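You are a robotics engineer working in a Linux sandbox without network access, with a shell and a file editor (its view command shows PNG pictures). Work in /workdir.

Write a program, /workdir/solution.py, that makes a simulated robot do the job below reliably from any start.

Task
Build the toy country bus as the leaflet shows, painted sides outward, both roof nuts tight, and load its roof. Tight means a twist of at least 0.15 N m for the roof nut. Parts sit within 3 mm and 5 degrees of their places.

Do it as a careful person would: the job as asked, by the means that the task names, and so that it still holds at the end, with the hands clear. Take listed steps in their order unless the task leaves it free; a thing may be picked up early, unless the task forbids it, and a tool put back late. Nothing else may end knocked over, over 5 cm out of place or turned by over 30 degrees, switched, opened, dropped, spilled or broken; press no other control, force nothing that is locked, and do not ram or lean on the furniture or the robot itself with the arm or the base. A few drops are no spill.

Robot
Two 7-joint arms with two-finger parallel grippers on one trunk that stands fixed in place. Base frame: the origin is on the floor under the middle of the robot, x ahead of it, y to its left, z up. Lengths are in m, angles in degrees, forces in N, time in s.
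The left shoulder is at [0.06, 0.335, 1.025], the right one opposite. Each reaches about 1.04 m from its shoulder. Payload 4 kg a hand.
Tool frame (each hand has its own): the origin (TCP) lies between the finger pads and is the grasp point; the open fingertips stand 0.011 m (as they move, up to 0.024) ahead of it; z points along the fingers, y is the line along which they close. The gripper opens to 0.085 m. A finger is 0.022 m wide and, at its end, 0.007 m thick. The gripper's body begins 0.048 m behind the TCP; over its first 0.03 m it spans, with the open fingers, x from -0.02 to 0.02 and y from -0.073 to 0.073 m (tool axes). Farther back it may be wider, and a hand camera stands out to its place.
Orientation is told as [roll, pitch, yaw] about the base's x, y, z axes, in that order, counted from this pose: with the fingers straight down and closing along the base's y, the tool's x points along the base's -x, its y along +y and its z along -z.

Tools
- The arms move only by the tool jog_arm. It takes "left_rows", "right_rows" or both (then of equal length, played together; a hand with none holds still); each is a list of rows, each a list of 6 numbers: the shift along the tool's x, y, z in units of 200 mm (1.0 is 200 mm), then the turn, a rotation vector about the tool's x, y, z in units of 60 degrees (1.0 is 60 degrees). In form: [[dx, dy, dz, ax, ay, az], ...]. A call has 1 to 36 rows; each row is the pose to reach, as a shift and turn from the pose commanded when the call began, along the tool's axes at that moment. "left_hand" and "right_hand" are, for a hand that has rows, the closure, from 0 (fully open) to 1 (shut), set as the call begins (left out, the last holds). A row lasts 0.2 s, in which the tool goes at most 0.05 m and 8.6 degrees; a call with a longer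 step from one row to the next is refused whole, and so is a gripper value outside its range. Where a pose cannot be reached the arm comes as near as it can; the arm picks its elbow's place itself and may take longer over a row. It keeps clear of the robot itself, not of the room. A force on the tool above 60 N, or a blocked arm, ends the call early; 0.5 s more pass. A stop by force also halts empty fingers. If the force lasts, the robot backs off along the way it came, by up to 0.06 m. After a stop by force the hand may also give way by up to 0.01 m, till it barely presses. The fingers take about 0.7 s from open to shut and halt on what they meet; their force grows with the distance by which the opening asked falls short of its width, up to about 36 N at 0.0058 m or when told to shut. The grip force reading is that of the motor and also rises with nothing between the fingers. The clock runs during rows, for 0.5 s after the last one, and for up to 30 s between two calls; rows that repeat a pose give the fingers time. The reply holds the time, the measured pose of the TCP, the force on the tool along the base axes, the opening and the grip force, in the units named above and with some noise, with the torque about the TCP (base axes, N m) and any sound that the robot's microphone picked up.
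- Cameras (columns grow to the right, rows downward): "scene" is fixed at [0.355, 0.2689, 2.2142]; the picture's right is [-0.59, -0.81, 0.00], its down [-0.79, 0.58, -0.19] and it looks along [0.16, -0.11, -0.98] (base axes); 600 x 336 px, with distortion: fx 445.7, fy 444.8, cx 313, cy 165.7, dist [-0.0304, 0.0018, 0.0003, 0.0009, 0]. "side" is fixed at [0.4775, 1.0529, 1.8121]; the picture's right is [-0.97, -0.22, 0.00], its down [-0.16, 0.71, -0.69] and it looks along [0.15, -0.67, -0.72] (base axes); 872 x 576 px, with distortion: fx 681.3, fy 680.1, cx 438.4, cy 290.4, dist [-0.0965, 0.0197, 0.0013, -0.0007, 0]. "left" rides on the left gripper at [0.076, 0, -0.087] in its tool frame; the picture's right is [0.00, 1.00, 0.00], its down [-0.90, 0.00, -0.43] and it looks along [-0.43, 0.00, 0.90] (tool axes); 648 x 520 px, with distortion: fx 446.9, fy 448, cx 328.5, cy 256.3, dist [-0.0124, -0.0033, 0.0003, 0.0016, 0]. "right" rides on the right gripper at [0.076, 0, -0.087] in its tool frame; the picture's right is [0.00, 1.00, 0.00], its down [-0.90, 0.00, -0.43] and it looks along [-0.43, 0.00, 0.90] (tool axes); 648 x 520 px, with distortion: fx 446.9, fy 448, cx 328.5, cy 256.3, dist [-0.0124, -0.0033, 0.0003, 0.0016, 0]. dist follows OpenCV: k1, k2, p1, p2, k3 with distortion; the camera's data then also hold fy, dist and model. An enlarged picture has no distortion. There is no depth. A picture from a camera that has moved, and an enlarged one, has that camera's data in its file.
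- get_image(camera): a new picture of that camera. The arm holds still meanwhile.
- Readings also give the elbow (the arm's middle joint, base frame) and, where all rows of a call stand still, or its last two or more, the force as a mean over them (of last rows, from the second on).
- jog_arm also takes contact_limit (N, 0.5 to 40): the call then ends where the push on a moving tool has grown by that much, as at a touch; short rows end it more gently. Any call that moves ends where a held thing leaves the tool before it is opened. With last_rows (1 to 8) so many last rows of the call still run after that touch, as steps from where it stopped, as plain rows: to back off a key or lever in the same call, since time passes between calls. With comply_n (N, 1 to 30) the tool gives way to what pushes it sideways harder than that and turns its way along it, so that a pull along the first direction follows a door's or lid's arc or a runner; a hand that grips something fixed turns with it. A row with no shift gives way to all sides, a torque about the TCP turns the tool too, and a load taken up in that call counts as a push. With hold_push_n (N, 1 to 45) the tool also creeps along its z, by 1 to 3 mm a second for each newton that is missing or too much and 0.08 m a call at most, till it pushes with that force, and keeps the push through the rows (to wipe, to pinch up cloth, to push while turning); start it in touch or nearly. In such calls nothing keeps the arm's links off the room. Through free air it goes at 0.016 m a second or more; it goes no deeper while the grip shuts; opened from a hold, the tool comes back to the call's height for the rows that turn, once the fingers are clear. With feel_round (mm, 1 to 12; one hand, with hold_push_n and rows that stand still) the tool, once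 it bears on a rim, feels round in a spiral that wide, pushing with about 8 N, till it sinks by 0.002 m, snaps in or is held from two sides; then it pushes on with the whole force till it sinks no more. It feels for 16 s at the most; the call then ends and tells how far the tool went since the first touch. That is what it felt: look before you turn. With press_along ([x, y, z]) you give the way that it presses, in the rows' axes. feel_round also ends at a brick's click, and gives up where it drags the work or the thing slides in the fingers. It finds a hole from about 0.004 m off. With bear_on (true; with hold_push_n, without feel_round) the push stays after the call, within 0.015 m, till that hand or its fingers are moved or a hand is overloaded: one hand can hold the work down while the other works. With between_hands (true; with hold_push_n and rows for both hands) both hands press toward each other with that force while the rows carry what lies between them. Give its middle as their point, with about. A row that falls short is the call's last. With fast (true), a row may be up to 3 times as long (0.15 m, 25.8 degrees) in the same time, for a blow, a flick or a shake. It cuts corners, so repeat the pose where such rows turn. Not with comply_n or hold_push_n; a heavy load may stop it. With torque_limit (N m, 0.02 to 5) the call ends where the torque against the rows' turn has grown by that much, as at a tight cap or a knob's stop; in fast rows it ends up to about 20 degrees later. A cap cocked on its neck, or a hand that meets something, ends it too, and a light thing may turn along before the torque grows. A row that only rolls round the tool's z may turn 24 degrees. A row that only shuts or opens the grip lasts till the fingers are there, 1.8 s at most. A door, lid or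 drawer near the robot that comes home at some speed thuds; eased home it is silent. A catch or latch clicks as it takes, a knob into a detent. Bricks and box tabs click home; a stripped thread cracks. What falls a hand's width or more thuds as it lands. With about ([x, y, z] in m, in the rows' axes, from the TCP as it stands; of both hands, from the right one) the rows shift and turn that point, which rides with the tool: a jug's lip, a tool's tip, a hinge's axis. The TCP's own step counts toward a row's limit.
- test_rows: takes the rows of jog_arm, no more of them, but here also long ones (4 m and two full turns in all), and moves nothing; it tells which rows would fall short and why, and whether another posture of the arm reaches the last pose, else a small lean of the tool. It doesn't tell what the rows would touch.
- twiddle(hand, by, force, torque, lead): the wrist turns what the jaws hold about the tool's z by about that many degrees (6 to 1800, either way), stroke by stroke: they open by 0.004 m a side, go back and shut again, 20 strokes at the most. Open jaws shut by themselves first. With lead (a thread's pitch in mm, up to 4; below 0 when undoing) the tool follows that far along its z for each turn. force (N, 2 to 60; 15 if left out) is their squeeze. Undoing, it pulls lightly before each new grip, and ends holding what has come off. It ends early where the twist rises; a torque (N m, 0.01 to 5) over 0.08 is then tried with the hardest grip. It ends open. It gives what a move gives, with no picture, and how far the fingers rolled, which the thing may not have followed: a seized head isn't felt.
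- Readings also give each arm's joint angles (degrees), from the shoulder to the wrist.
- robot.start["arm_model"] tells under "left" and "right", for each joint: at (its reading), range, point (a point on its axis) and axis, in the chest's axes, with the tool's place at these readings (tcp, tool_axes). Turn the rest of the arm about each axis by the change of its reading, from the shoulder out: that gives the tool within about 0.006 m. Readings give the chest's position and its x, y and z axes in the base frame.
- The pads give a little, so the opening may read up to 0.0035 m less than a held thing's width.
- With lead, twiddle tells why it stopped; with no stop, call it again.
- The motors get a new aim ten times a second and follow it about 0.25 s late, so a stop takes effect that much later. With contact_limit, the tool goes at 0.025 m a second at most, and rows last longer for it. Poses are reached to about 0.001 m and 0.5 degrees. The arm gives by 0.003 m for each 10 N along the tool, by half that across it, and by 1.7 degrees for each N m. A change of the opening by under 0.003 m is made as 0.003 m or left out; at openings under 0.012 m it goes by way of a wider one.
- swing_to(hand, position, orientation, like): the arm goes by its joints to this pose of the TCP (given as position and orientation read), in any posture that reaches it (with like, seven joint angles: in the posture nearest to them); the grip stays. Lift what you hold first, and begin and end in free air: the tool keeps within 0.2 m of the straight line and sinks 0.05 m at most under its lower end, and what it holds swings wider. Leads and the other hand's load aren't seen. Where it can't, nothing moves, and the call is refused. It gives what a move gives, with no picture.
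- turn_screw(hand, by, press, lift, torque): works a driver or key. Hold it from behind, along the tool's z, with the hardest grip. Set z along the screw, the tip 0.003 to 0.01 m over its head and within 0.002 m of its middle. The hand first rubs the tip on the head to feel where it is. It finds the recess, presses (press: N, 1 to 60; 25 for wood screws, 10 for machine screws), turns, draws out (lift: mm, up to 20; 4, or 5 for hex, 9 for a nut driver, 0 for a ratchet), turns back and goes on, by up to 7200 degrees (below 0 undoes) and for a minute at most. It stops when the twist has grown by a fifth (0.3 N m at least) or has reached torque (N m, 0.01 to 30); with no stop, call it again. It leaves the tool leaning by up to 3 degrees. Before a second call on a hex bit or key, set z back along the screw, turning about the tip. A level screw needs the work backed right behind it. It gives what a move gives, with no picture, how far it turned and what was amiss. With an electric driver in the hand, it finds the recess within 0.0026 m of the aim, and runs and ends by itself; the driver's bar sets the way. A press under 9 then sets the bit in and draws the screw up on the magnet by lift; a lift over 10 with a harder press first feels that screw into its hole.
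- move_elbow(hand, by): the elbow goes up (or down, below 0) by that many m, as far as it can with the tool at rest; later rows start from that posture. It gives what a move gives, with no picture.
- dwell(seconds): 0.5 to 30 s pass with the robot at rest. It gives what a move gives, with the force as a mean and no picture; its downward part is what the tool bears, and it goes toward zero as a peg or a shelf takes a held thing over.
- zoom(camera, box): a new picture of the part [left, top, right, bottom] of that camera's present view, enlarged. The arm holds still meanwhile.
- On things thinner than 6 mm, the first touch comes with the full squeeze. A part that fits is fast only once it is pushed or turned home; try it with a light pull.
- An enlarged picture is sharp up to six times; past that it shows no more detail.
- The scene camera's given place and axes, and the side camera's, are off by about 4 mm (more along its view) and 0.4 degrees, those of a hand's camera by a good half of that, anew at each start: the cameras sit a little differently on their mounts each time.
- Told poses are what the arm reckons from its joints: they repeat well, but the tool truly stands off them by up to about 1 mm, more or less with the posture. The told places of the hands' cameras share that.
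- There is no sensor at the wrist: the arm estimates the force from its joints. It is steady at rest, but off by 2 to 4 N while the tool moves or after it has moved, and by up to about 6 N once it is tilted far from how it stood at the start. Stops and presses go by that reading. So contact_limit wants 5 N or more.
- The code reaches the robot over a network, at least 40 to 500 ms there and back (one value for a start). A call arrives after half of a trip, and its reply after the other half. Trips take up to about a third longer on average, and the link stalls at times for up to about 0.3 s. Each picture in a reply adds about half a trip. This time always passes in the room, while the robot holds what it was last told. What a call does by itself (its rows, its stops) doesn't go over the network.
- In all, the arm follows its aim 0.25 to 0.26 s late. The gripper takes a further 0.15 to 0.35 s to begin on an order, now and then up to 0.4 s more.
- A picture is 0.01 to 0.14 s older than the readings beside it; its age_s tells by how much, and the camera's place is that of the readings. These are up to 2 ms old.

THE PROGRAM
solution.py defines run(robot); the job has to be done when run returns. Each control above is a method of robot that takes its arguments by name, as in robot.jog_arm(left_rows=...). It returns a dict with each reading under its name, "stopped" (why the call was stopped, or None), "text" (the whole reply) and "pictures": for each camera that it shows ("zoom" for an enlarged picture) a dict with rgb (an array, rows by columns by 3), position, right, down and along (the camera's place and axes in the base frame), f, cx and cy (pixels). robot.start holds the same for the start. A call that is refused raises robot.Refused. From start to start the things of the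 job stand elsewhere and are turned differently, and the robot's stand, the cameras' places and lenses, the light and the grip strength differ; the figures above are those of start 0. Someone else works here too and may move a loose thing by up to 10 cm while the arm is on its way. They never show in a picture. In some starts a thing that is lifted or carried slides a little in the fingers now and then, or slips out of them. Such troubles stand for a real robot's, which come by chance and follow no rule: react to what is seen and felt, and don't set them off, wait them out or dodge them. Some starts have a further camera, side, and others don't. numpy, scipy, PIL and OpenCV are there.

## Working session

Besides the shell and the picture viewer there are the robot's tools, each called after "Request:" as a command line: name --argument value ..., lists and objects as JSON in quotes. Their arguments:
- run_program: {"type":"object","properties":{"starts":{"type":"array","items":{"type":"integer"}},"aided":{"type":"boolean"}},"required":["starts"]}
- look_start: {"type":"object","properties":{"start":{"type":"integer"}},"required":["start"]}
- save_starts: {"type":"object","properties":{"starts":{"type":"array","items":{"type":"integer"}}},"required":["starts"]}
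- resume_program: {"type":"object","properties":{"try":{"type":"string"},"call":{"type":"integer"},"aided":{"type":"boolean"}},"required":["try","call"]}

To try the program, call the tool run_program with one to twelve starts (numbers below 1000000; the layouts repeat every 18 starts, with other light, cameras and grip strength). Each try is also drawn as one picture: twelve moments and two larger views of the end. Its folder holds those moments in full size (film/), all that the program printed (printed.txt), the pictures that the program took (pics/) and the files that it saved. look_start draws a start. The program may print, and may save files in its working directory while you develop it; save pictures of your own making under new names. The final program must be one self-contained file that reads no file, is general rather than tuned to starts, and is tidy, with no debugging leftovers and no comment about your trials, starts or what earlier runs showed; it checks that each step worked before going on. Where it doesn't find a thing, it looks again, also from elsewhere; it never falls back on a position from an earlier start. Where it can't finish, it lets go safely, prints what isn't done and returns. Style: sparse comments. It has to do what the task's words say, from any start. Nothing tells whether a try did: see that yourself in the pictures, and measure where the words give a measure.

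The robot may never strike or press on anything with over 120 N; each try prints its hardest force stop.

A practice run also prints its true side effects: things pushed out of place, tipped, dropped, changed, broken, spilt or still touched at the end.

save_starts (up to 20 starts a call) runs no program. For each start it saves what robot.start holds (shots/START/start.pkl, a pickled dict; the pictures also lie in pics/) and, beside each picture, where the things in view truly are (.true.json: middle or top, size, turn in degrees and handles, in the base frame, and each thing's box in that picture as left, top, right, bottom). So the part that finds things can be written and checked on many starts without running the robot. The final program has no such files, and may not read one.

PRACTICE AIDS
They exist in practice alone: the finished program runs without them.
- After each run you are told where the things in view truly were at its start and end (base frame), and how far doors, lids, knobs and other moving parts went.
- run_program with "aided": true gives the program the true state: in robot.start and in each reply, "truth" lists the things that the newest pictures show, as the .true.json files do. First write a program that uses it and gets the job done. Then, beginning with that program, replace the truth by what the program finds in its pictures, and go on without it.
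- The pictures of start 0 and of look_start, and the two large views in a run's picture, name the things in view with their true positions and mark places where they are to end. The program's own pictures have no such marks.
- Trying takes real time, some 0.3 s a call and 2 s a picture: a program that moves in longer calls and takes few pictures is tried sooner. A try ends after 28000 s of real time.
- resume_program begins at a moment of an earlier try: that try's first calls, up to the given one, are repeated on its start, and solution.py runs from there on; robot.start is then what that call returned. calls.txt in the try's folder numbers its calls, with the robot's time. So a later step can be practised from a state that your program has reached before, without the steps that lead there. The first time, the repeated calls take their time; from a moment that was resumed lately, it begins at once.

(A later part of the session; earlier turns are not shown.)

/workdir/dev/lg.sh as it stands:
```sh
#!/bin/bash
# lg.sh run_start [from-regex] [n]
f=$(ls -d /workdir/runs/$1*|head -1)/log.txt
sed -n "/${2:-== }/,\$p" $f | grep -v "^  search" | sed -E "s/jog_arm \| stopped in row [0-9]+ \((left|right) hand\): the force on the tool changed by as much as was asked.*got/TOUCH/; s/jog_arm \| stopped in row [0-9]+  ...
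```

Request:
run_program --starts '[1,2]'

```text
start 1: the program ran to its end; ended at 1274 s after 429 calls; force stops 0; side effects: none; picture: runs/019_start1/film.png
truly, at the start (base frame, m): bus chassis middle [0.745, 0.065, 0.769], turned -92.0 degrees; radiator grille middle [0.592, 0.551, 0.761], turned -104.0 degrees; bus bonnet middle [0.609, 0.206, 0.76], turned -92.0 degrees; windscreen frame middle [0.616, 0.449, 0.792], turned -79.0 degrees; bus tailboard middle [0.596, 0.391, 0.792], turned -105.0 degrees; green bus seat middle [0.581, -0.085, 0.765], turned -83.0 degrees; orange bus seat middle [0.613, -0.239, 0.765], turned -90.0 degrees; purple bus seat middle [0.61, -0.174, 0.765], turned -104.0 degrees; teal bus seat middle [0.59, -0.292, 0.765], turned -110.0 degrees; bus side board middle [0.555, 0.042, 0.751], turned -92.0 degrees; bus side board middle [0.626, 0.041, 0.751], turned -90.0 degrees; bus roof middle [0.78, 0.429, 0.751], turned -72.0 degrees; roof crest middle [0.623, 0.285, 0.751], turned -74.0 degrees; bus ladder middle [0.593, -0.379, 0.792], turned -63.0 degrees; toy coffee sack middle [0.701, -0.17, 0.755], turned -80.0 degrees; toy orange load middle [0.689, -0.237, 0.754], turned -105.0 degrees
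truly, at the end (base frame, m): bus chassis middle [0.745, 0.065, 0.769], turned -92.0 degrees; radiator grille middle [0.631, 0.585, 0.761], turned -132.0 degrees; bus bonnet middle [0.609, 0.206, 0.76], turned -92.0 degrees; windscreen frame middle [0.603, 0.475, 0.792], turned -62.0 degrees; bus tailboard middle [0.596, 0.391, 0.792], turned -105.0 degrees; green bus seat middle [0.581, -0.085, 0.765], turned -83.0 degrees; orange bus seat middle [0.613, -0.239, 0.765], turned -90.0 degrees; purple bus seat middle [0.711, -0.246, 0.765], turned 88.0 degrees; teal bus seat middle [0.59, -0.292, 0.765], turned -110.0 degrees; bus side board middle [0.567, 0.056, 0.751], turned -92.0 degrees; bus side board middle [0.626, 0.041, 0.751], turned -90.0 degrees; bus roof middle [0.78, 0.429, 0.751], turned -72.0 degrees; roof crest middle [0.623, 0.285, 0.751], turned -74.0 degrees; bus ladder middle [0.567, -0.438, 0.792], turned -92.0 degrees; toy coffee sack middle [0.653, -0.456, 0.755], turned -97.0 degrees; toy orange load middle [0.66, -0.318, 0.754], turned -100.0 degrees
Trouble the left arm was stopped: stopped in row 2 (left hand): the held thing left the tool; the commanded po
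OK windscreen (602.5 474.5 791.7) -62
OK ladder (566.3 -437.2 791.5) -92
OK grille (631.1 585.1 761.0) -132
OK wheel (713.6 -296.9 747.0) -50
OK sack (652.8 -454.5 755.2) -97
OK oranges (659.1 -316.8 754.1) -100
OK purple seat (710.0 -245.1 764.5) 88
OK board (566.8 56.0 751.4) -92
Not done. Still to be fitted: bonnet, grille, tailboard, windscreen, green seat, orange seat, purple seat, tea

start 2: the program ran to its end; ended at 1934 s after 729 calls; force stops 0; side effects: bus seat green on the floor; picture: runs/019_start2/film.png
truly, at the start (base frame, m): bus chassis middle [0.748, 0.086, 0.769], turned -90.0 degrees; radiator grille middle [0.594, 0.54, 0.761], turned -77.0 degrees; bus bonnet middle [0.582, 0.221, 0.76], turned -58.0 degrees; windscreen frame middle [0.6, 0.453, 0.792], turned -70.0 degrees; bus tailboard middle [0.59, 0.347, 0.792], turned -83.0 degrees; green bus seat middle [0.619, -0.077, 0.765], turned -114.0 degrees; orange bus seat middle [0.592, -0.211, 0.765], turned -79.0 degrees; purple bus seat middle [0.622, -0.149, 0.765], turned -81.0 degrees; teal bus seat middle [0.596, -0.276, 0.765], turned -79.0 degrees; bus side board middle [0.576, 0.065, 0.751], turned -89.0 degrees; bus side board middle [0.612, 0.068, 0.751], turned -93.0 degrees; bus roof middle [0.798, 0.439, 0.751], turned -61.0 degrees; roof crest middle [0.596, 0.285, 0.751], turned -84.0 degrees; bus ladder middle [0.717, -0.297, 0.792], turned -121.0 degrees; toy coffee sack middle [0.709, -0.149, 0.755], turned -81.0 degrees; toy orange load middle [0.71, -0.227, 0.754], turned -90.0 degrees
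truly, at the end (base frame, m): bus chassis middle [0.748, 0.086, 0.769], turned -90.0 degrees; radiator grille middle [0.594, 0.541, 0.761], turned -78.0 degrees; bus bonnet middle [0.542, 0.221, 0.76], turned -93.0 degrees; windscreen frame middle [0.601, 0.501, 0.792], turned -110.0 degrees; bus tailboard middle [0.591, -0.076, 0.792], turned -91.0 degrees; green bus seat middle [0.668, -0.865, 0.014], turned -16.0 degrees; orange bus seat middle [0.592, -0.211, 0.765], turned -79.0 degrees; purple bus seat middle [0.622, -0.149, 0.765], turned -81.0 degrees; teal bus seat middle [0.596, -0.276, 0.765], turned -79.0 degrees; bus side board middle [0.687, 0.369, 0.751], turned -90.0 degrees; bus side board middle [0.656, 0.075, 0.746], turned -106.0 degrees; bus roof middle [0.847, 0.409, 0.751], turned -56.0 degrees; roof crest middle [0.578, 0.357, 0.751], turned -151.0 degrees; bus ladder middle [0.717, -0.297, 0.792], turned -121.0 degrees; toy coffee sack middle [0.709, -0.149, 0.755], turned -81.0 degrees; toy orange load middle [0.71, -0.227, 0.754], turned -90.0 degrees
Trouble the hand has no room to move the board
Trouble the hand has no room to move the board
Trouble the hand has no room to move the board
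Trouble the hand has no room to move the board
OK tailboard (588.9 405.3 790.6) -31
Trouble the hand has no room to move the crest
OK crest (579.0 355.6 750.9) -151
Trouble the green seat was not found
Trouble the green seat was not found
Trouble the green seat was not found
Trouble the green seat was not found
OK nut (553.7 94.0 745.9) -13
OK bonnet (541.9 221.2 760.4) -93
OK suitcase (733.5 -423.5 757.0) -120
OK churn (657.6 -340.2 760.4) 142
Not done. Still to be fitted: bonnet, grille, tailboard, windscreen, green seat, orange seat, purple seat, tea
```

```bash
cd /workdir; W=200 dev/lg.sh 019_start2 "== .*TEST" 400 | grep -v "fit chassis\|gripped\|misfit" | head -150
```

```text
== #29 t94 cpu66 TEST board
 #29 t94 take board m4.0 left w12 o24 at (0.0 0.0 33.5) yaw 267>269 lean (0.0 -0.1) ease 67 61 from (611.5 68.5) to (625.9 69.0)
 #32 fit board q0.99 (0.9 -0.6 0.6)(-0.0 0.0 -0.1)
DROPPED board
== #41 t119 cpu67 review board
 #50 REFIND board
 free m2.40 (656.2 76.0 745.9) (0.00 1.00 0.00) -106
 free m2.27 (655.8 75.3 745.9) (0.00 1.00 0.00) -106
 refound (655.8 75.3 745.9) (0.00 1.00 0.00) -106
 #58 REFIND roof
 free m2.24 (801.3 440.9 751.2) (0.00 0.00 1.00) -62
 free m2.54 (798.4 440.0 751.2) (0.00 -0.00 1.00) -62
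 refound (798.4 440.0 751.2) (0.00 -0.00 1.00) -62
 #67 t221 take board m3.4 left w12 o24 at (-7.5 0.0 30.5) yaw 91>90 lean (-35.0 -0.4) ease 165 65 from (575.1 65.6) to (686.3 368.9)
 #70 fit board q0.99 (0.8 -0.5 0.4)(-0.0 0.0 -0.1)
 #78 fit board held q0.96 (-0.1 0.3 0.2)(0.1 -0.0 0.1)
 #80 TOUCH [[1.3, -0.9, 0.6]]
 #83 fit board q0.99 (0.6 0.8 -0.0)(0.0 0.0 -0.3)
PRINT Trouble the hand has no room to move the board
== #83 t260 cpu140 review board
 #94 REFIND board
 free m2.50 (686.7 370.6 750.9) (-0.00 -0.00 1.00) -90
 free m2.56 (686.6 370.1 750.9) (0.00 -0.00 1.00) -90
 mark not cream 1.43
 refound (686.6 370.1 750.9) (0.00 -0.00 1.00) -90
 #103 REFIND roof
 free m2.44 (846.6 409.7 751.2) (0.00 0.00 1.00) -56
 free m2.54 (846.8 409.9 751.2) (0.00 -0.00 1.00) -56
 refound (846.8 409.9 751.2) (0.00 -0.00 1.00) -56
 #112 t368 take green seat m3.9 right w8 o20 at (9.0 0.0 47.5) yaw 157>179 lean (0.1 0.0) ease 111 183 from (618.1 -77.3) to (577.4 -362.9)
 #115 fit green seat q0.97 (-0.5 -0.4 -0.0)(-0.0 0.0 -0.4)
 #123 fit green seat held q0.96 (-0.0 0.1 -0.2)(-0.0 -0.1 0.1)
 #125 TOUCH [[-1.0, -2.6, 0.6]]
 #128 fit green seat q0.96 (-0.3 -0.3 -0.4)(-0.0 0.0 -0.1)
PRINT Trouble the hand has no room to move the board
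== #128 t409 cpu213 review green seat
 #138 REFIND green seat
 free m2.54 (578.8 -362.9 764.7) (-0.00 -0.00 1.00) -91
 free m2.55 (578.6 -363.4 764.7) (0.00 0.00 1.00) -91
 refound (578.6 -363.4 764.7) (0.00 0.00 1.00) -91
PRINT Trouble the hand has no room to move the board
== #146 t461 cpu238 review green seat
 #156 REFIND green seat
 free m2.53 (578.6 -363.0 764.7) (0.00 0.00 1.00) -91
 free m2.55 (578.6 -363.4 764.7) (0.00 0.00 1.00) -91
 refound (578.6 -363.4 764.7) (0.00 0.00 1.00) -91
PRINT Trouble the hand has no room to move the board
== #164 t525 cpu262 TEST tailboard
 #164 t525 take tailboard m3.8 left w16 o28 at (0.0 0.0 81.5) yaw 187>180 lean (0.1 -0.0) ease 166 166 from (590.4 348.8) to (590.3 357.1)
 #167 fit tailboard q0.95 (-0.5 -1.0 -0.4)(0.0 0.0 -0.2)
DROPPED tailboard
== #177 t558 cpu263 review tailboard
 #187 REFIND tailboard
 free m2.44 (599.4 405.9 747.9) (-1.00 -0.00 0.00) -92
 free m2.44 (599.6 405.3 747.9) (-1.00 -0.00 0.00) -92
 refound (599.6 405.3 747.9) (-1.00 -0.00 0.00) -92
 #197 REFIND windscreen
 free m2.35 (601.5 502.0 792.5) (0.32 -0.00 0.95) -110
 free m2.42 (601.2 501.3 793.0) (0.32 0.00 0.95) -110
 mark black 0.46
 mark black 0.4
 refound (601.2 501.3 793.0) (0.32 0.00 0.95) -110
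 #210 t667 take tailboard m-8.8 left w6 o12 at (-19.5 0.0 106.0) yaw 88>149 lean (10.0 -0.4) ease 141 27 from (601.6 457.2) to (590.4 405.1) up (-1.00 -0.00 0.00)>(0.00 0.00 1.00) lean2 (-40.7 -68.9)
 #213 fit tailboard q0.95 (0.9 0.4 0.1)(0.0 0.0 -0.3)
 #221 fit tailboard held q0.91 (0.1 -0.2 0.1)(0.2 0.2 0.1)
 #223 TOUCH [[0.0, -2.6, 3.5]]
 #226 fit tailboard q0.95 (-0.6 0.1 -1.3)(-0.0 -0.1 -0.2)
 mark not blue 0.0
 mark not blue 0.97
PRINT OK tailboard (588.9 405.3 790.6) -31
== #231 t702 cpu312 TEST crest
 #231 t702 take crest m3.5 left w12 o24 at (0.0 7.5 32.5) yaw 187>179 lean (-1.3 9.9) ease 127 132 from (595.8 286.5) to (590.3 309.1)
 #234 fit crest q0.95 (-0.6 -0.8 -0.1)(0.0 0.0 -1.0)
DROPPED crest
== #243 t724 cpu313 review crest
 #252 REFIND crest
 free m2.45 (588.8 362.6 745.9) (1.00 -0.00 -0.00) -45
 free m2.39 (588.4 362.0 745.9) (1.00 0.00 0.00) -45
 refound (588.4 362.0 745.9) (1.00 0.00 0.00) -45
 #267 t789 take tailboard m3.8 left w16 o28 at (0.0 0.0 80.5) yaw 239>179 lean (-0.0 -0.1) ease 167 46 from (589.0 405.3) to (589.8 -74.9)
 #271 fit tailboard q0.97 (-0.6 -0.1 0.3)(0.0 -0.0 -0.6)
 #280 fit tailboard held q0.95 (-0.4 0.1 0.4)(-0.0 -0.3 -0.0)
 #282 TOUCH [[0.1, -0.9, 0.9]]
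 #285 fit tailboard q0.96 (0.2 0.7 -0.2)(0.0 -0.0 -0.2)
PRINT Trouble the hand has no room to move the crest
== #285 t828 cpu351 review tailboard
 #296 REFIND tailboard
 free m2.32 (590.6 -75.2 791.9) (0.00 -0.00 1.00) -91
 free m2.39 (590.0 -76.4 791.9) (-0.00 -0.00 1.00) -91
 mark not blue 1.03
 refound (590.0 -76.4 791.9) (-0.00 -0.00 1.00) -91
 #305 t898 take crest m-2.9 left w22 o34 at (22.5 -5.0 11.0) yaw 45>240 lean (17.7 -17.6) ease 28 113 from (596.2 354.2) to (568.8 362.6) up (1.00 0.00 0.00)>(0.00 -1.00 0.00) lean2 (56.0 -32.9)
 #308 fit crest q0.95 (0.8 0.1 -0.3)(-0.0 0.0 -0.6)
 #317 fit crest held q0.97 (0.2 0.1 -1.1)(0.4 -0.1 -0.0)
 #319 TOUCH [[2.9, -2.7, 3.3]]
 #322 fit crest q0.99 (0.0 0.2 -0.7)(0.1 0.0 -0.1)
 #322 t956 take crest m-0.5 left w12 o24 at (0.0 -33.5 26.0) yaw 149>120 lean (15.3 25.9) ease 37 111 from (569.0 362.0) to (578.3 357.1) up (-0.00 -1.00 -0.00)>(0.00 0.00 1.00) lean2 (-52.2 -29.6)
 #326 fit crest q0.99 (-1.0 0.5 0.4)(-0.0 0.0 0.4)
 #335 fit crest held q0.97 (-0.3 0.2 -0.1)(-0.1 -0.1 -0.2)
 #337 TOUCH [[0.0, -1.9, 2.5]]
 #340 fit crest q0.92 (0.7 -1.2 0.0)(0.0 -0.0 -0.1)
 mark not green 0.0
 mark not green 1.65
PRINT OK crest (579.0 355.6 750.9) -151
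== #345 t990 cpu421 TEST green seat
 #345 t990 take green seat m3.9 right w8 o20 at (9.0 0.0 47.5) yaw 179>180 lean (0.0 0.0) ease 183 180 from (578.6 -363.4) to (577.3 -434.9)
 #348 fit green seat q0.96 (-0.5 0.0 -0.3)(-0.0 -0.0 -0.1)
DROPPED green seat
== #358 t1013 cpu422 review green seat
 #367 REFIND green seat
 free m0.43 (488.3 -228.2 785.7) (0.31 0.00 0.95) -179
 free m0.31 (595.0 -460.1 794.3) (0.06 0.93 0.35) -82
PRINT Trouble the green seat was not found
== #385 t1072 cpu449 review green seat
 #393 REFIND green seat
 free m0.33 (479.7 -235.3 765.5) (-0.28 -0.01 0.96) 0
 free m0.21 (609.2 -455.0 794.8) (-0.12 0.99 0.02) -62
PRINT Trouble the green seat was not found
== #411 t1144 cpu473 review green seat
 #419 REFIND green seat
 free m0.53 (500.0 -236.1 764.7) (-0.00 -0.00 1.00) 179
 free m0.22 (603.7 -461.0 793.5) (0.29 -0.95 -0.13) -55
PRINT Trouble the green seat was not found
== #437 t1213 cpu496 review green seat
 #445 REFIND green seat
 free m0.43 (500.0 -235.5 772.5) (0.27 0.02 0.96) -180
 free m0.17 (598.8 -454.8 791.9) (-0.04 1.00 0.04) -47
PRINT Trouble the green seat was not found
== #463 t1276 cpu516 TEST nut
 #463 t1276 take nut m2.0 right w25 o37 at (-2.5 0.0 27.5) yaw 156>270 lean (-2.0 -4.6) ease 35 85 from (768.4 -366.5) to (554.0 93.1)
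 #466 fit nut q0.84 (-0.2 -0.1 0.3)(-0.0 0.0 -0.0)
DROPPED nut
== #476 t1309 cpu517 review nut
 #486 REFIND nut
 free m2.39 (553.8 94.6 745.9) (0.00 0.00 1.00) 157
 free m2.23 (553.7 94.0 745.9) (0.00 -0.00 1.00) -13
 refound (553.7 94.0 745.9) (0.00 -0.00 1.00) -13
PRINT OK nut (553.7 94.0 745.9) -13
== #494 t1364 cpu544 TEST bonnet
 #494 t1364 take bonnet m4.0 left w56 o68 at (0.0 0.0 31.5) yaw 123>89 lean (0.0 -0.0) ease 185 173 from (581.5 221.7) to (566.1 213.1)
 #496 fit bonnet q0.95 (0.4 -0.9 0.5)(0.0 0.0 -1.2)
 #502 jog_arm | left hand out of reach, approached as far as the arm can: row 7 (row 7: joint 6 at its end (1 is at the shoulder); short by 0.009 m and 6.0 degrees) [[3.2, -0.2, -0.4]]
DROPPED bonnet
== #505 t1390 cpu545 review bonnet
 #506 jog_arm | left hand out of reach, approached as far as the arm can: row 2 (row 2: joint 6 at its end (1 is at the shoulder); short by 0.021 m and 0.0 degrees) [[3.1, -0.6, -0.9]]
 #514 REFIND bonnet
 free m2.37 (542.7 222.6 760.4) (0.00 -0.00 1.00) -92
 free m2.34 (541.9 221.2 760.4) (-0.00 -0.00 1.00) -93
 refound (541.9 221.2 760.4) (-0.00 -0.00 1.00) -93
PRINT OK bonnet (541.9 221.2 760.4) -93
```

View /workdir/runs/019_start2/film.png

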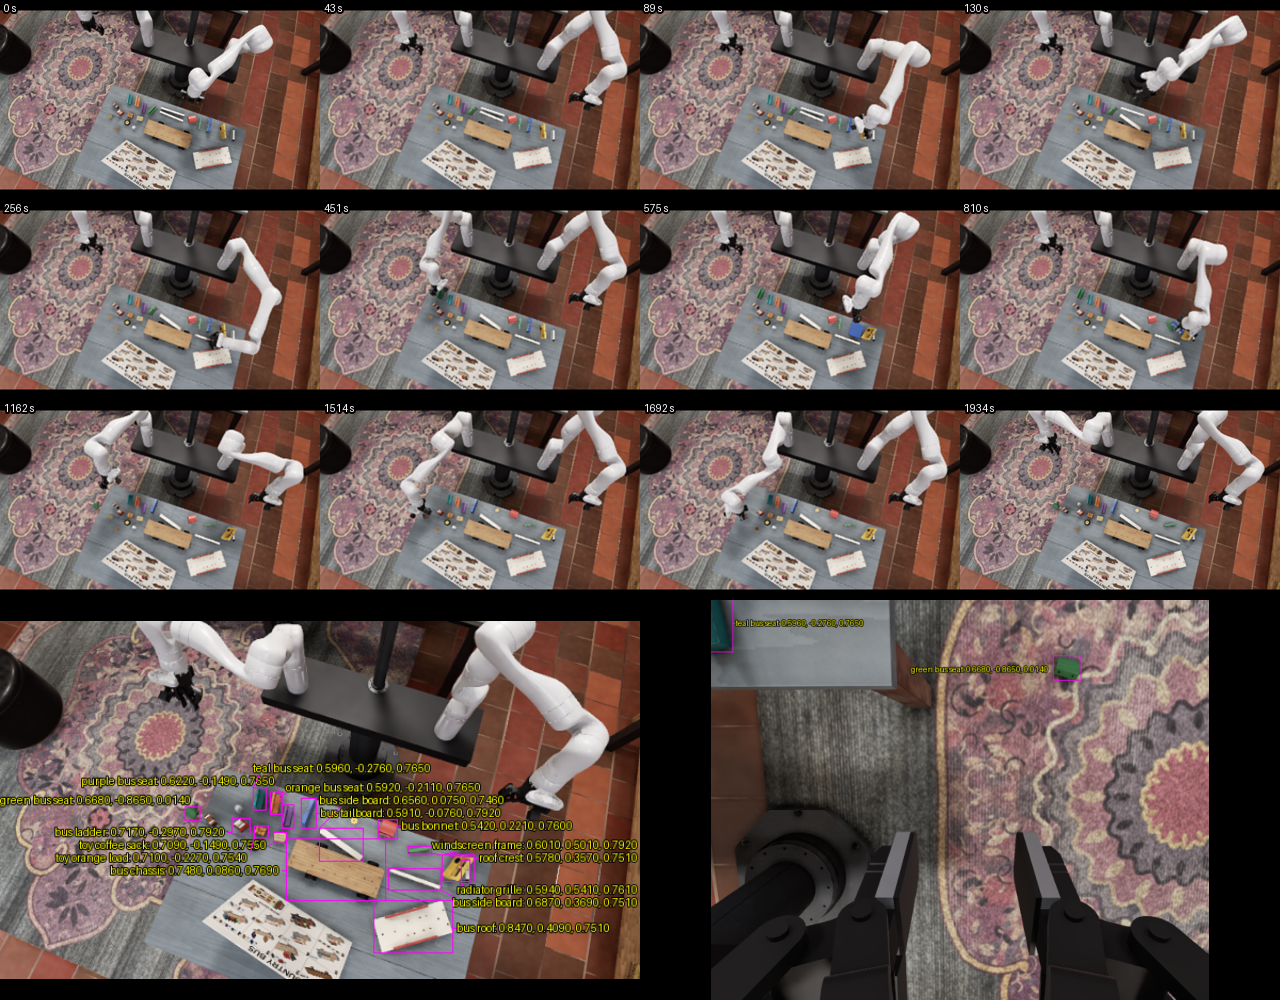

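```bash
cd /workdir; ls; wc -l src/*.py; cat dev/build.sh; cat src/p0_head.py src/p1_shapes.py
```

```text
__pycache__
dev
pics
runs
shots
solution.py
src
start0
v
   74 src/p0_head.py
  192 src/p1_shapes.py
   82 src/p2_models.py
  123 src/p3_fit.py
  185 src/p4_arm.py
  306 src/p5_find.py
  182 src/p6_plan.py
  277 src/p7_bench.py
  419 src/p8_job.py
 1840 total
#!/bin/bash
# usage: build.sh [extra files]  -> solution.py
cd /workdir; cat src/p[0-9]*.py "$@" > solution.py; python3 -m py_compile solution.py && wc -l solution.py
"""Builds the toy country bus: finds the parts with the hand cameras, fits them in the
leaflet's order, tightens the roof nuts and loads the roof."""
import collections
import contextlib
import functools
import itertools

import cv2
import numpy as np
from numpy.linalg import inv
from scipy.ndimage import gaussian_filter
from scipy.spatial import ConvexHull
from scipy.spatial.transform import Rotation

MM = 1e-3
UP = np.array([0.0, 0.0, 1.0])
HANDS = ('left', 'right')


# ---------------------------------------------------------------- frames

def unit(v):
    v = np.asarray(v, float)
    return v / np.maximum(np.linalg.norm(v, axis=-1, keepdims=True), 1e-12)


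def frame(position=(0, 0, 0), axes=None):
    T = np.eye(4)
    T[:3, 3] = position
    if axes is not None:
        T[:3, :3] = axes
    return T


def turn(axis, degrees):
    return frame(axes=Rotation.from_euler(axis, degrees, degrees=True).as_matrix())


def upright(x, y, z, yaw):
    return frame((x, y, z)) @ turn('z', yaw)


def raised(T, height):
    return frame(height * UP) @ T


def apply(T, points):
    return np.asarray(points) @ T[:3, :3].T + T[:3, 3]


def twist(step):
    return frame(step[:3], Rotation.from_rotvec(step[3:]).as_matrix())


def untwist(T):
    return np.r_[T[:3, 3], Rotation.from_matrix(T[:3, :3]).as_rotvec()]


def gap(A, B):
    """Distance (m) and angle (degrees) between two poses."""
    step = untwist(inv(A) @ B)
    return np.linalg.norm(step[:3]), np.degrees(np.linalg.norm(step[3:]))


def yaw_of(T):
    return np.degrees(np.arctan2(T[1, 0], T[0, 0]))


def wrap(degrees):
    return (degrees + 180) % 360 - 180


def spread(mm, degrees):
    return np.r_[np.ones(3) * mm * MM, np.radians(np.ones(3) * degrees)]


# ---------------------------------------------------------------- shapes (given in mm)

class Solid:
    """A convex piece. A decal is a flat patch of paint that faces one way."""

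    def __init__(self, points, paint=None, bevel=0.0, decal=None):
        self.points = points = np.array(points, float) * MM
        self.paint, self.bevel, self.decal = paint, bevel * MM, decal
        self.hull = hull = ConvexHull(points)
        self.planes, face = np.unique(hull.equations.round(6) + 0.0, axis=0, return_inverse=True)
        self.edges = [(*points[np.delete(corners, k)], self.planes[face[i], :3], self.planes[face[j], :3])
                      for i, corners in enumerate(hull.simplices)
                      for k, j in enumerate(hull.neighbors[i]) if face[i] < face[j]]
        self.middle = (points.min(0) + points.max(0)) / 2
        self.radius = np.linalg.norm(points - self.middle, axis=1).max()

    def holds(self, points):
        return (points @ self.planes[:, :3].T + self.planes[:, 3]).max(-1) < 0

    def moved(self, T):
        return Solid(apply(T, self.points) / MM, self.paint, self.bevel / MM,
                     None if self.decal is None else T[:3, :3] @ self.decal)

    def scatter(self, spacing):
        """Points strewn over the surface, with their normals."""
        chance = np.random.default_rng(1)
        corners = self.points[self.hull.simplices]
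        area = np.linalg.norm(np.cross(corners[:, 1] - corners[:, 0], corners[:, 2] - corners[:, 0]), axis=1) / 2
        face = np.searchsorted(area.cumsum(), np.arange(0.5 * spacing ** 2, area.sum(), spacing ** 2))
        shares = chance.dirichlet((1, 1, 1), len(face))
        return np.einsum('ij,ijk->ik', shares, corners[face]), self.hull.equations[face, :3]

    def sample(self, spacing):
        """Points along the edges and, more thinly, on the faces."""
        edges = [np.linspace(a, b, int(np.linalg.norm(b - a) / spacing) + 2)[1:-1] for a, b, _, _ in self.edges]
        return np.vstack([self.points, self.scatter(2 * spacing)[0], *edges])


def box(x, y, z, paint=None, bevel=0.0, decal=None):
    x, y, z = [(-s, s) if np.isscalar(s) else s for s in (x, y, z)]
    return Solid(list(itertools.product(x, y, z)), paint, bevel, decal)


def lathe(centre, profile, paint=None, axis=2, sides=16, decal=None):
    """A body turned about an axis, from (place along the axis, radius) pairs."""
    angles = (np.arange(sides) + 0.5) * 2 * np.pi / sides
    rings = [np.insert(np.c_[np.cos(angles), np.sin(angles)] * r + centre, axis, h, axis=1) for h, r in profile]
    return Solid(np.vstack(rings), paint, decal=decal)


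def disc(centre, z, radius, paint):
    return lathe(centre, [(z, radius), (z + 0.05, radius)], paint, sides=20, decal=(0, 0, 1))


def peg(x, y, z):
    return lathe((x, y), [(z, 3), (z + 7.5, 3), (z + 9, 1.6)], 'peg', sides=12)


def stud(z):
    return lathe((0, 0), [(z, 2.95), (z + 15, 2.95), (z + 16, 2.0)], 'brass', sides=12)


class Shape:
    """Solids in a part's own frame: x to the bus's rear, z up, origin between its holes.

    mark is the paint that tells the part's front from its back."""

    def __init__(self, solids, spacing=2.5, mark=None, is_round=False):
        self.solids, self.mark, self.is_round = solids, mark, is_round
        self.body = [s for s in solids if s.decal is None]
        self.points = np.vstack([s.points for s in self.body])
        self.middle = (self.points.min(0) + self.points.max(0)) / 2
        self.radius = np.linalg.norm(self.points - self.middle, axis=1).max()
        rows = []
        for owner, solid in enumerate(self.body + [s for s in solids if s.decal is not None]):
            for a, b, n1, n2 in solid.edges:
                length = np.linalg.norm(b - a)
                if solid.decal is not None:
                    if max(n1 @ solid.decal, n2 @ solid.decal) < 0.99:
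                        continue
                    n1 = n2 = np.array(solid.decal, float)
                count = max(1, int(length / (spacing * MM)) - 1)
                inset = solid.bevel * (n1 + n2) / (1 + n1 @ n2)
                smooth = solid.decal is None and n1 @ n2 > 0.85
                for k in range(count):
                    rows.append(np.r_[a + (b - a) * (k + 1) / (count + 1) - inset, unit(b - a), n1, n2,
                                      solid.bevel, smooth, min(1.0, length / (spacing * MM)), owner])
        self.edge = np.array(rows)

    def skin(self):
        """Points on the outer surface, their normals and their paints."""
        spacing = np.sqrt(ConvexHull(self.points).area / 900)
        points, normals, paints = [], [], []
        for solid in filter(lambda s: s.paint, self.solids):
            p, n = solid.scatter(spacing)
            bare = ~np.any([other.holds(p + 0.025 * MM * n) for other in self.solids], axis=0)
            points, normals, paints = points + [p[bare]], normals + [n[bare]], paints + [solid.paint] * bare.sum()
        return np.vstack(points), np.vstack(normals), np.array(paints)

    def cloud(self):
        return np.vstack([solid.sample(5 * MM) for solid in self.body])

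    def centre(self):
        """The centre of mass."""
        return np.average([s.points.mean(0) for s in self.body], 0, [s.hull.volume for s in self.body])

    def rests(self):
        """The poses in which the shape lies still over the origin, the upright one first."""
        planes = np.unique(ConvexHull(self.points).equations.round(4) + 0.0, axis=0)
        found = []
        for plane in planes[np.argsort(planes[:, 2])]:
            up = -unit(plane[:3])
            T = frame(axes=Rotation.align_vectors([UP], [up])[0].as_matrix())
            points = apply(T, self.points - self.centre)
            foot = points[points[:, 2] < points[:, 2].min() + 0.1 * MM]
            margin = -ConvexHull(foot[:, :2], qhull_options='QJ').equations[:, 2].max()
            if margin > max(1.5 * MM, -0.04 * foot[0, 2]) and not (self.is_round and abs(up[1]) > 0.01):
                found.append(frame((*-apply(T, self.middle)[:2], -apply(T, self.points)[:, 2].min())) @ T)
        return found

    def rest_like(self, T):
        return max(self.rests, key=lambda rest: rest[2, :3] @ T[2, :3])

    def unrolled(self, T):
        """A round shape that doesn't stand is rolled about its axis until its y lies level."""
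        if self.is_round and abs(T[2, 2]) < 0.995:
            return T @ turn('z', np.degrees(np.arctan2(T[2, 1], T[2, 0])))
        return T

    def laid(self, T, level):
        """The pose nearest to T in which the shape rests on that level."""
        rest = self.rest_like(T)
        tip = Rotation.align_vectors([UP], [T[:3, :3] @ rest[2, :3]])[0].as_matrix()
        T = frame(apply(T, self.middle), tip @ T[:3, :3]) @ frame(-self.middle)
        return raised(T, level + rest[2, 3] - T[2, 3])

    def misfit(self, T, goal):
        """How far the foot stands above its place at the most, and how far beside it."""
        if self.is_round:
            T = T @ turn('z', yaw_of(inv(T) @ goal))
        foot = 0.8 * self.points[self.points[:, 2] < self.points[:, 2].min() + MM]
        off = apply(T, foot) - apply(goal, foot)
        return off[:, 2].max(), np.linalg.norm(off[:, :2], axis=1).max()

    def offset(self, T, U):
        """How far the shape's points lie apart in two poses at the most."""
        if self.is_round:
            T = T @ turn('z', yaw_of(inv(T) @ U))
        return np.linalg.norm(apply(T, self.points) - apply(U, self.points), axis=1).max()

    def holds(self, points):
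        return np.any([solid.holds(points) for solid in self.body], axis=0)

    def outline(self, eye):
        """Points, directions and weights of the edges that face an eye given in this frame."""
        centre, along, n1, n2 = np.split(self.edge[:, :12], 4, axis=1)
        bevel, smooth, weight, owner = self.edge[:, 12:].T
        ray = unit(eye - centre)
        face1, face2 = (ray * n1).sum(1), (ray * n2).sum(1)
        rim = (face1 > 0) != (face2 > 0)
        crease = (face1 > 0) & (face2 > 0) & (smooth == 0)
        outward = unit(np.cross(along, ray))
        outward *= np.sign((outward * (n1 + n2)).sum(1))[:, None]
        points = centre + bevel[:, None] * np.where(rim[:, None], outward, unit(n1 + n2))
        keep = (rim | crease) & (np.abs((along * ray).sum(1)) < 0.97)
        keep[keep] = ~hidden(self.body, points[keep], eye, -0.15 * MM, owner[keep])
        return points[keep], along[keep], (weight * np.where(crease & (bevel > 0), 0.3, 1.0))[keep]


def hidden(solids, points, eye, margin, owner=-1):
    """Which points have one of the solids between them and the eye."""
    ray = eye - points
    reach = unit(ray)
    blocked = np.zeros(len(points), bool)
    for k, solid in enumerate(solids):
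        offset = solid.middle - points
        miss = (offset ** 2).sum(1) - np.maximum((offset * reach).sum(1), 0) ** 2
        near = np.flatnonzero((miss < (solid.radius + 2 * abs(margin)) ** 2) & ~blocked & (owner != k))
        if len(near):
            room = margin - solid.planes[:, 3] - points[near] @ solid.planes[:, :3].T
            rate = ray[near] @ solid.planes[:, :3].T
            t = room / np.where(np.abs(rate) < 1e-12, 1e-12, rate)
            enter = np.where(rate <= -1e-12, t, 0).max(1)
            leave = np.where(rate > -1e-12, t, 1).min(1)
            blocked[near] = enter < leave
    return blocked
```

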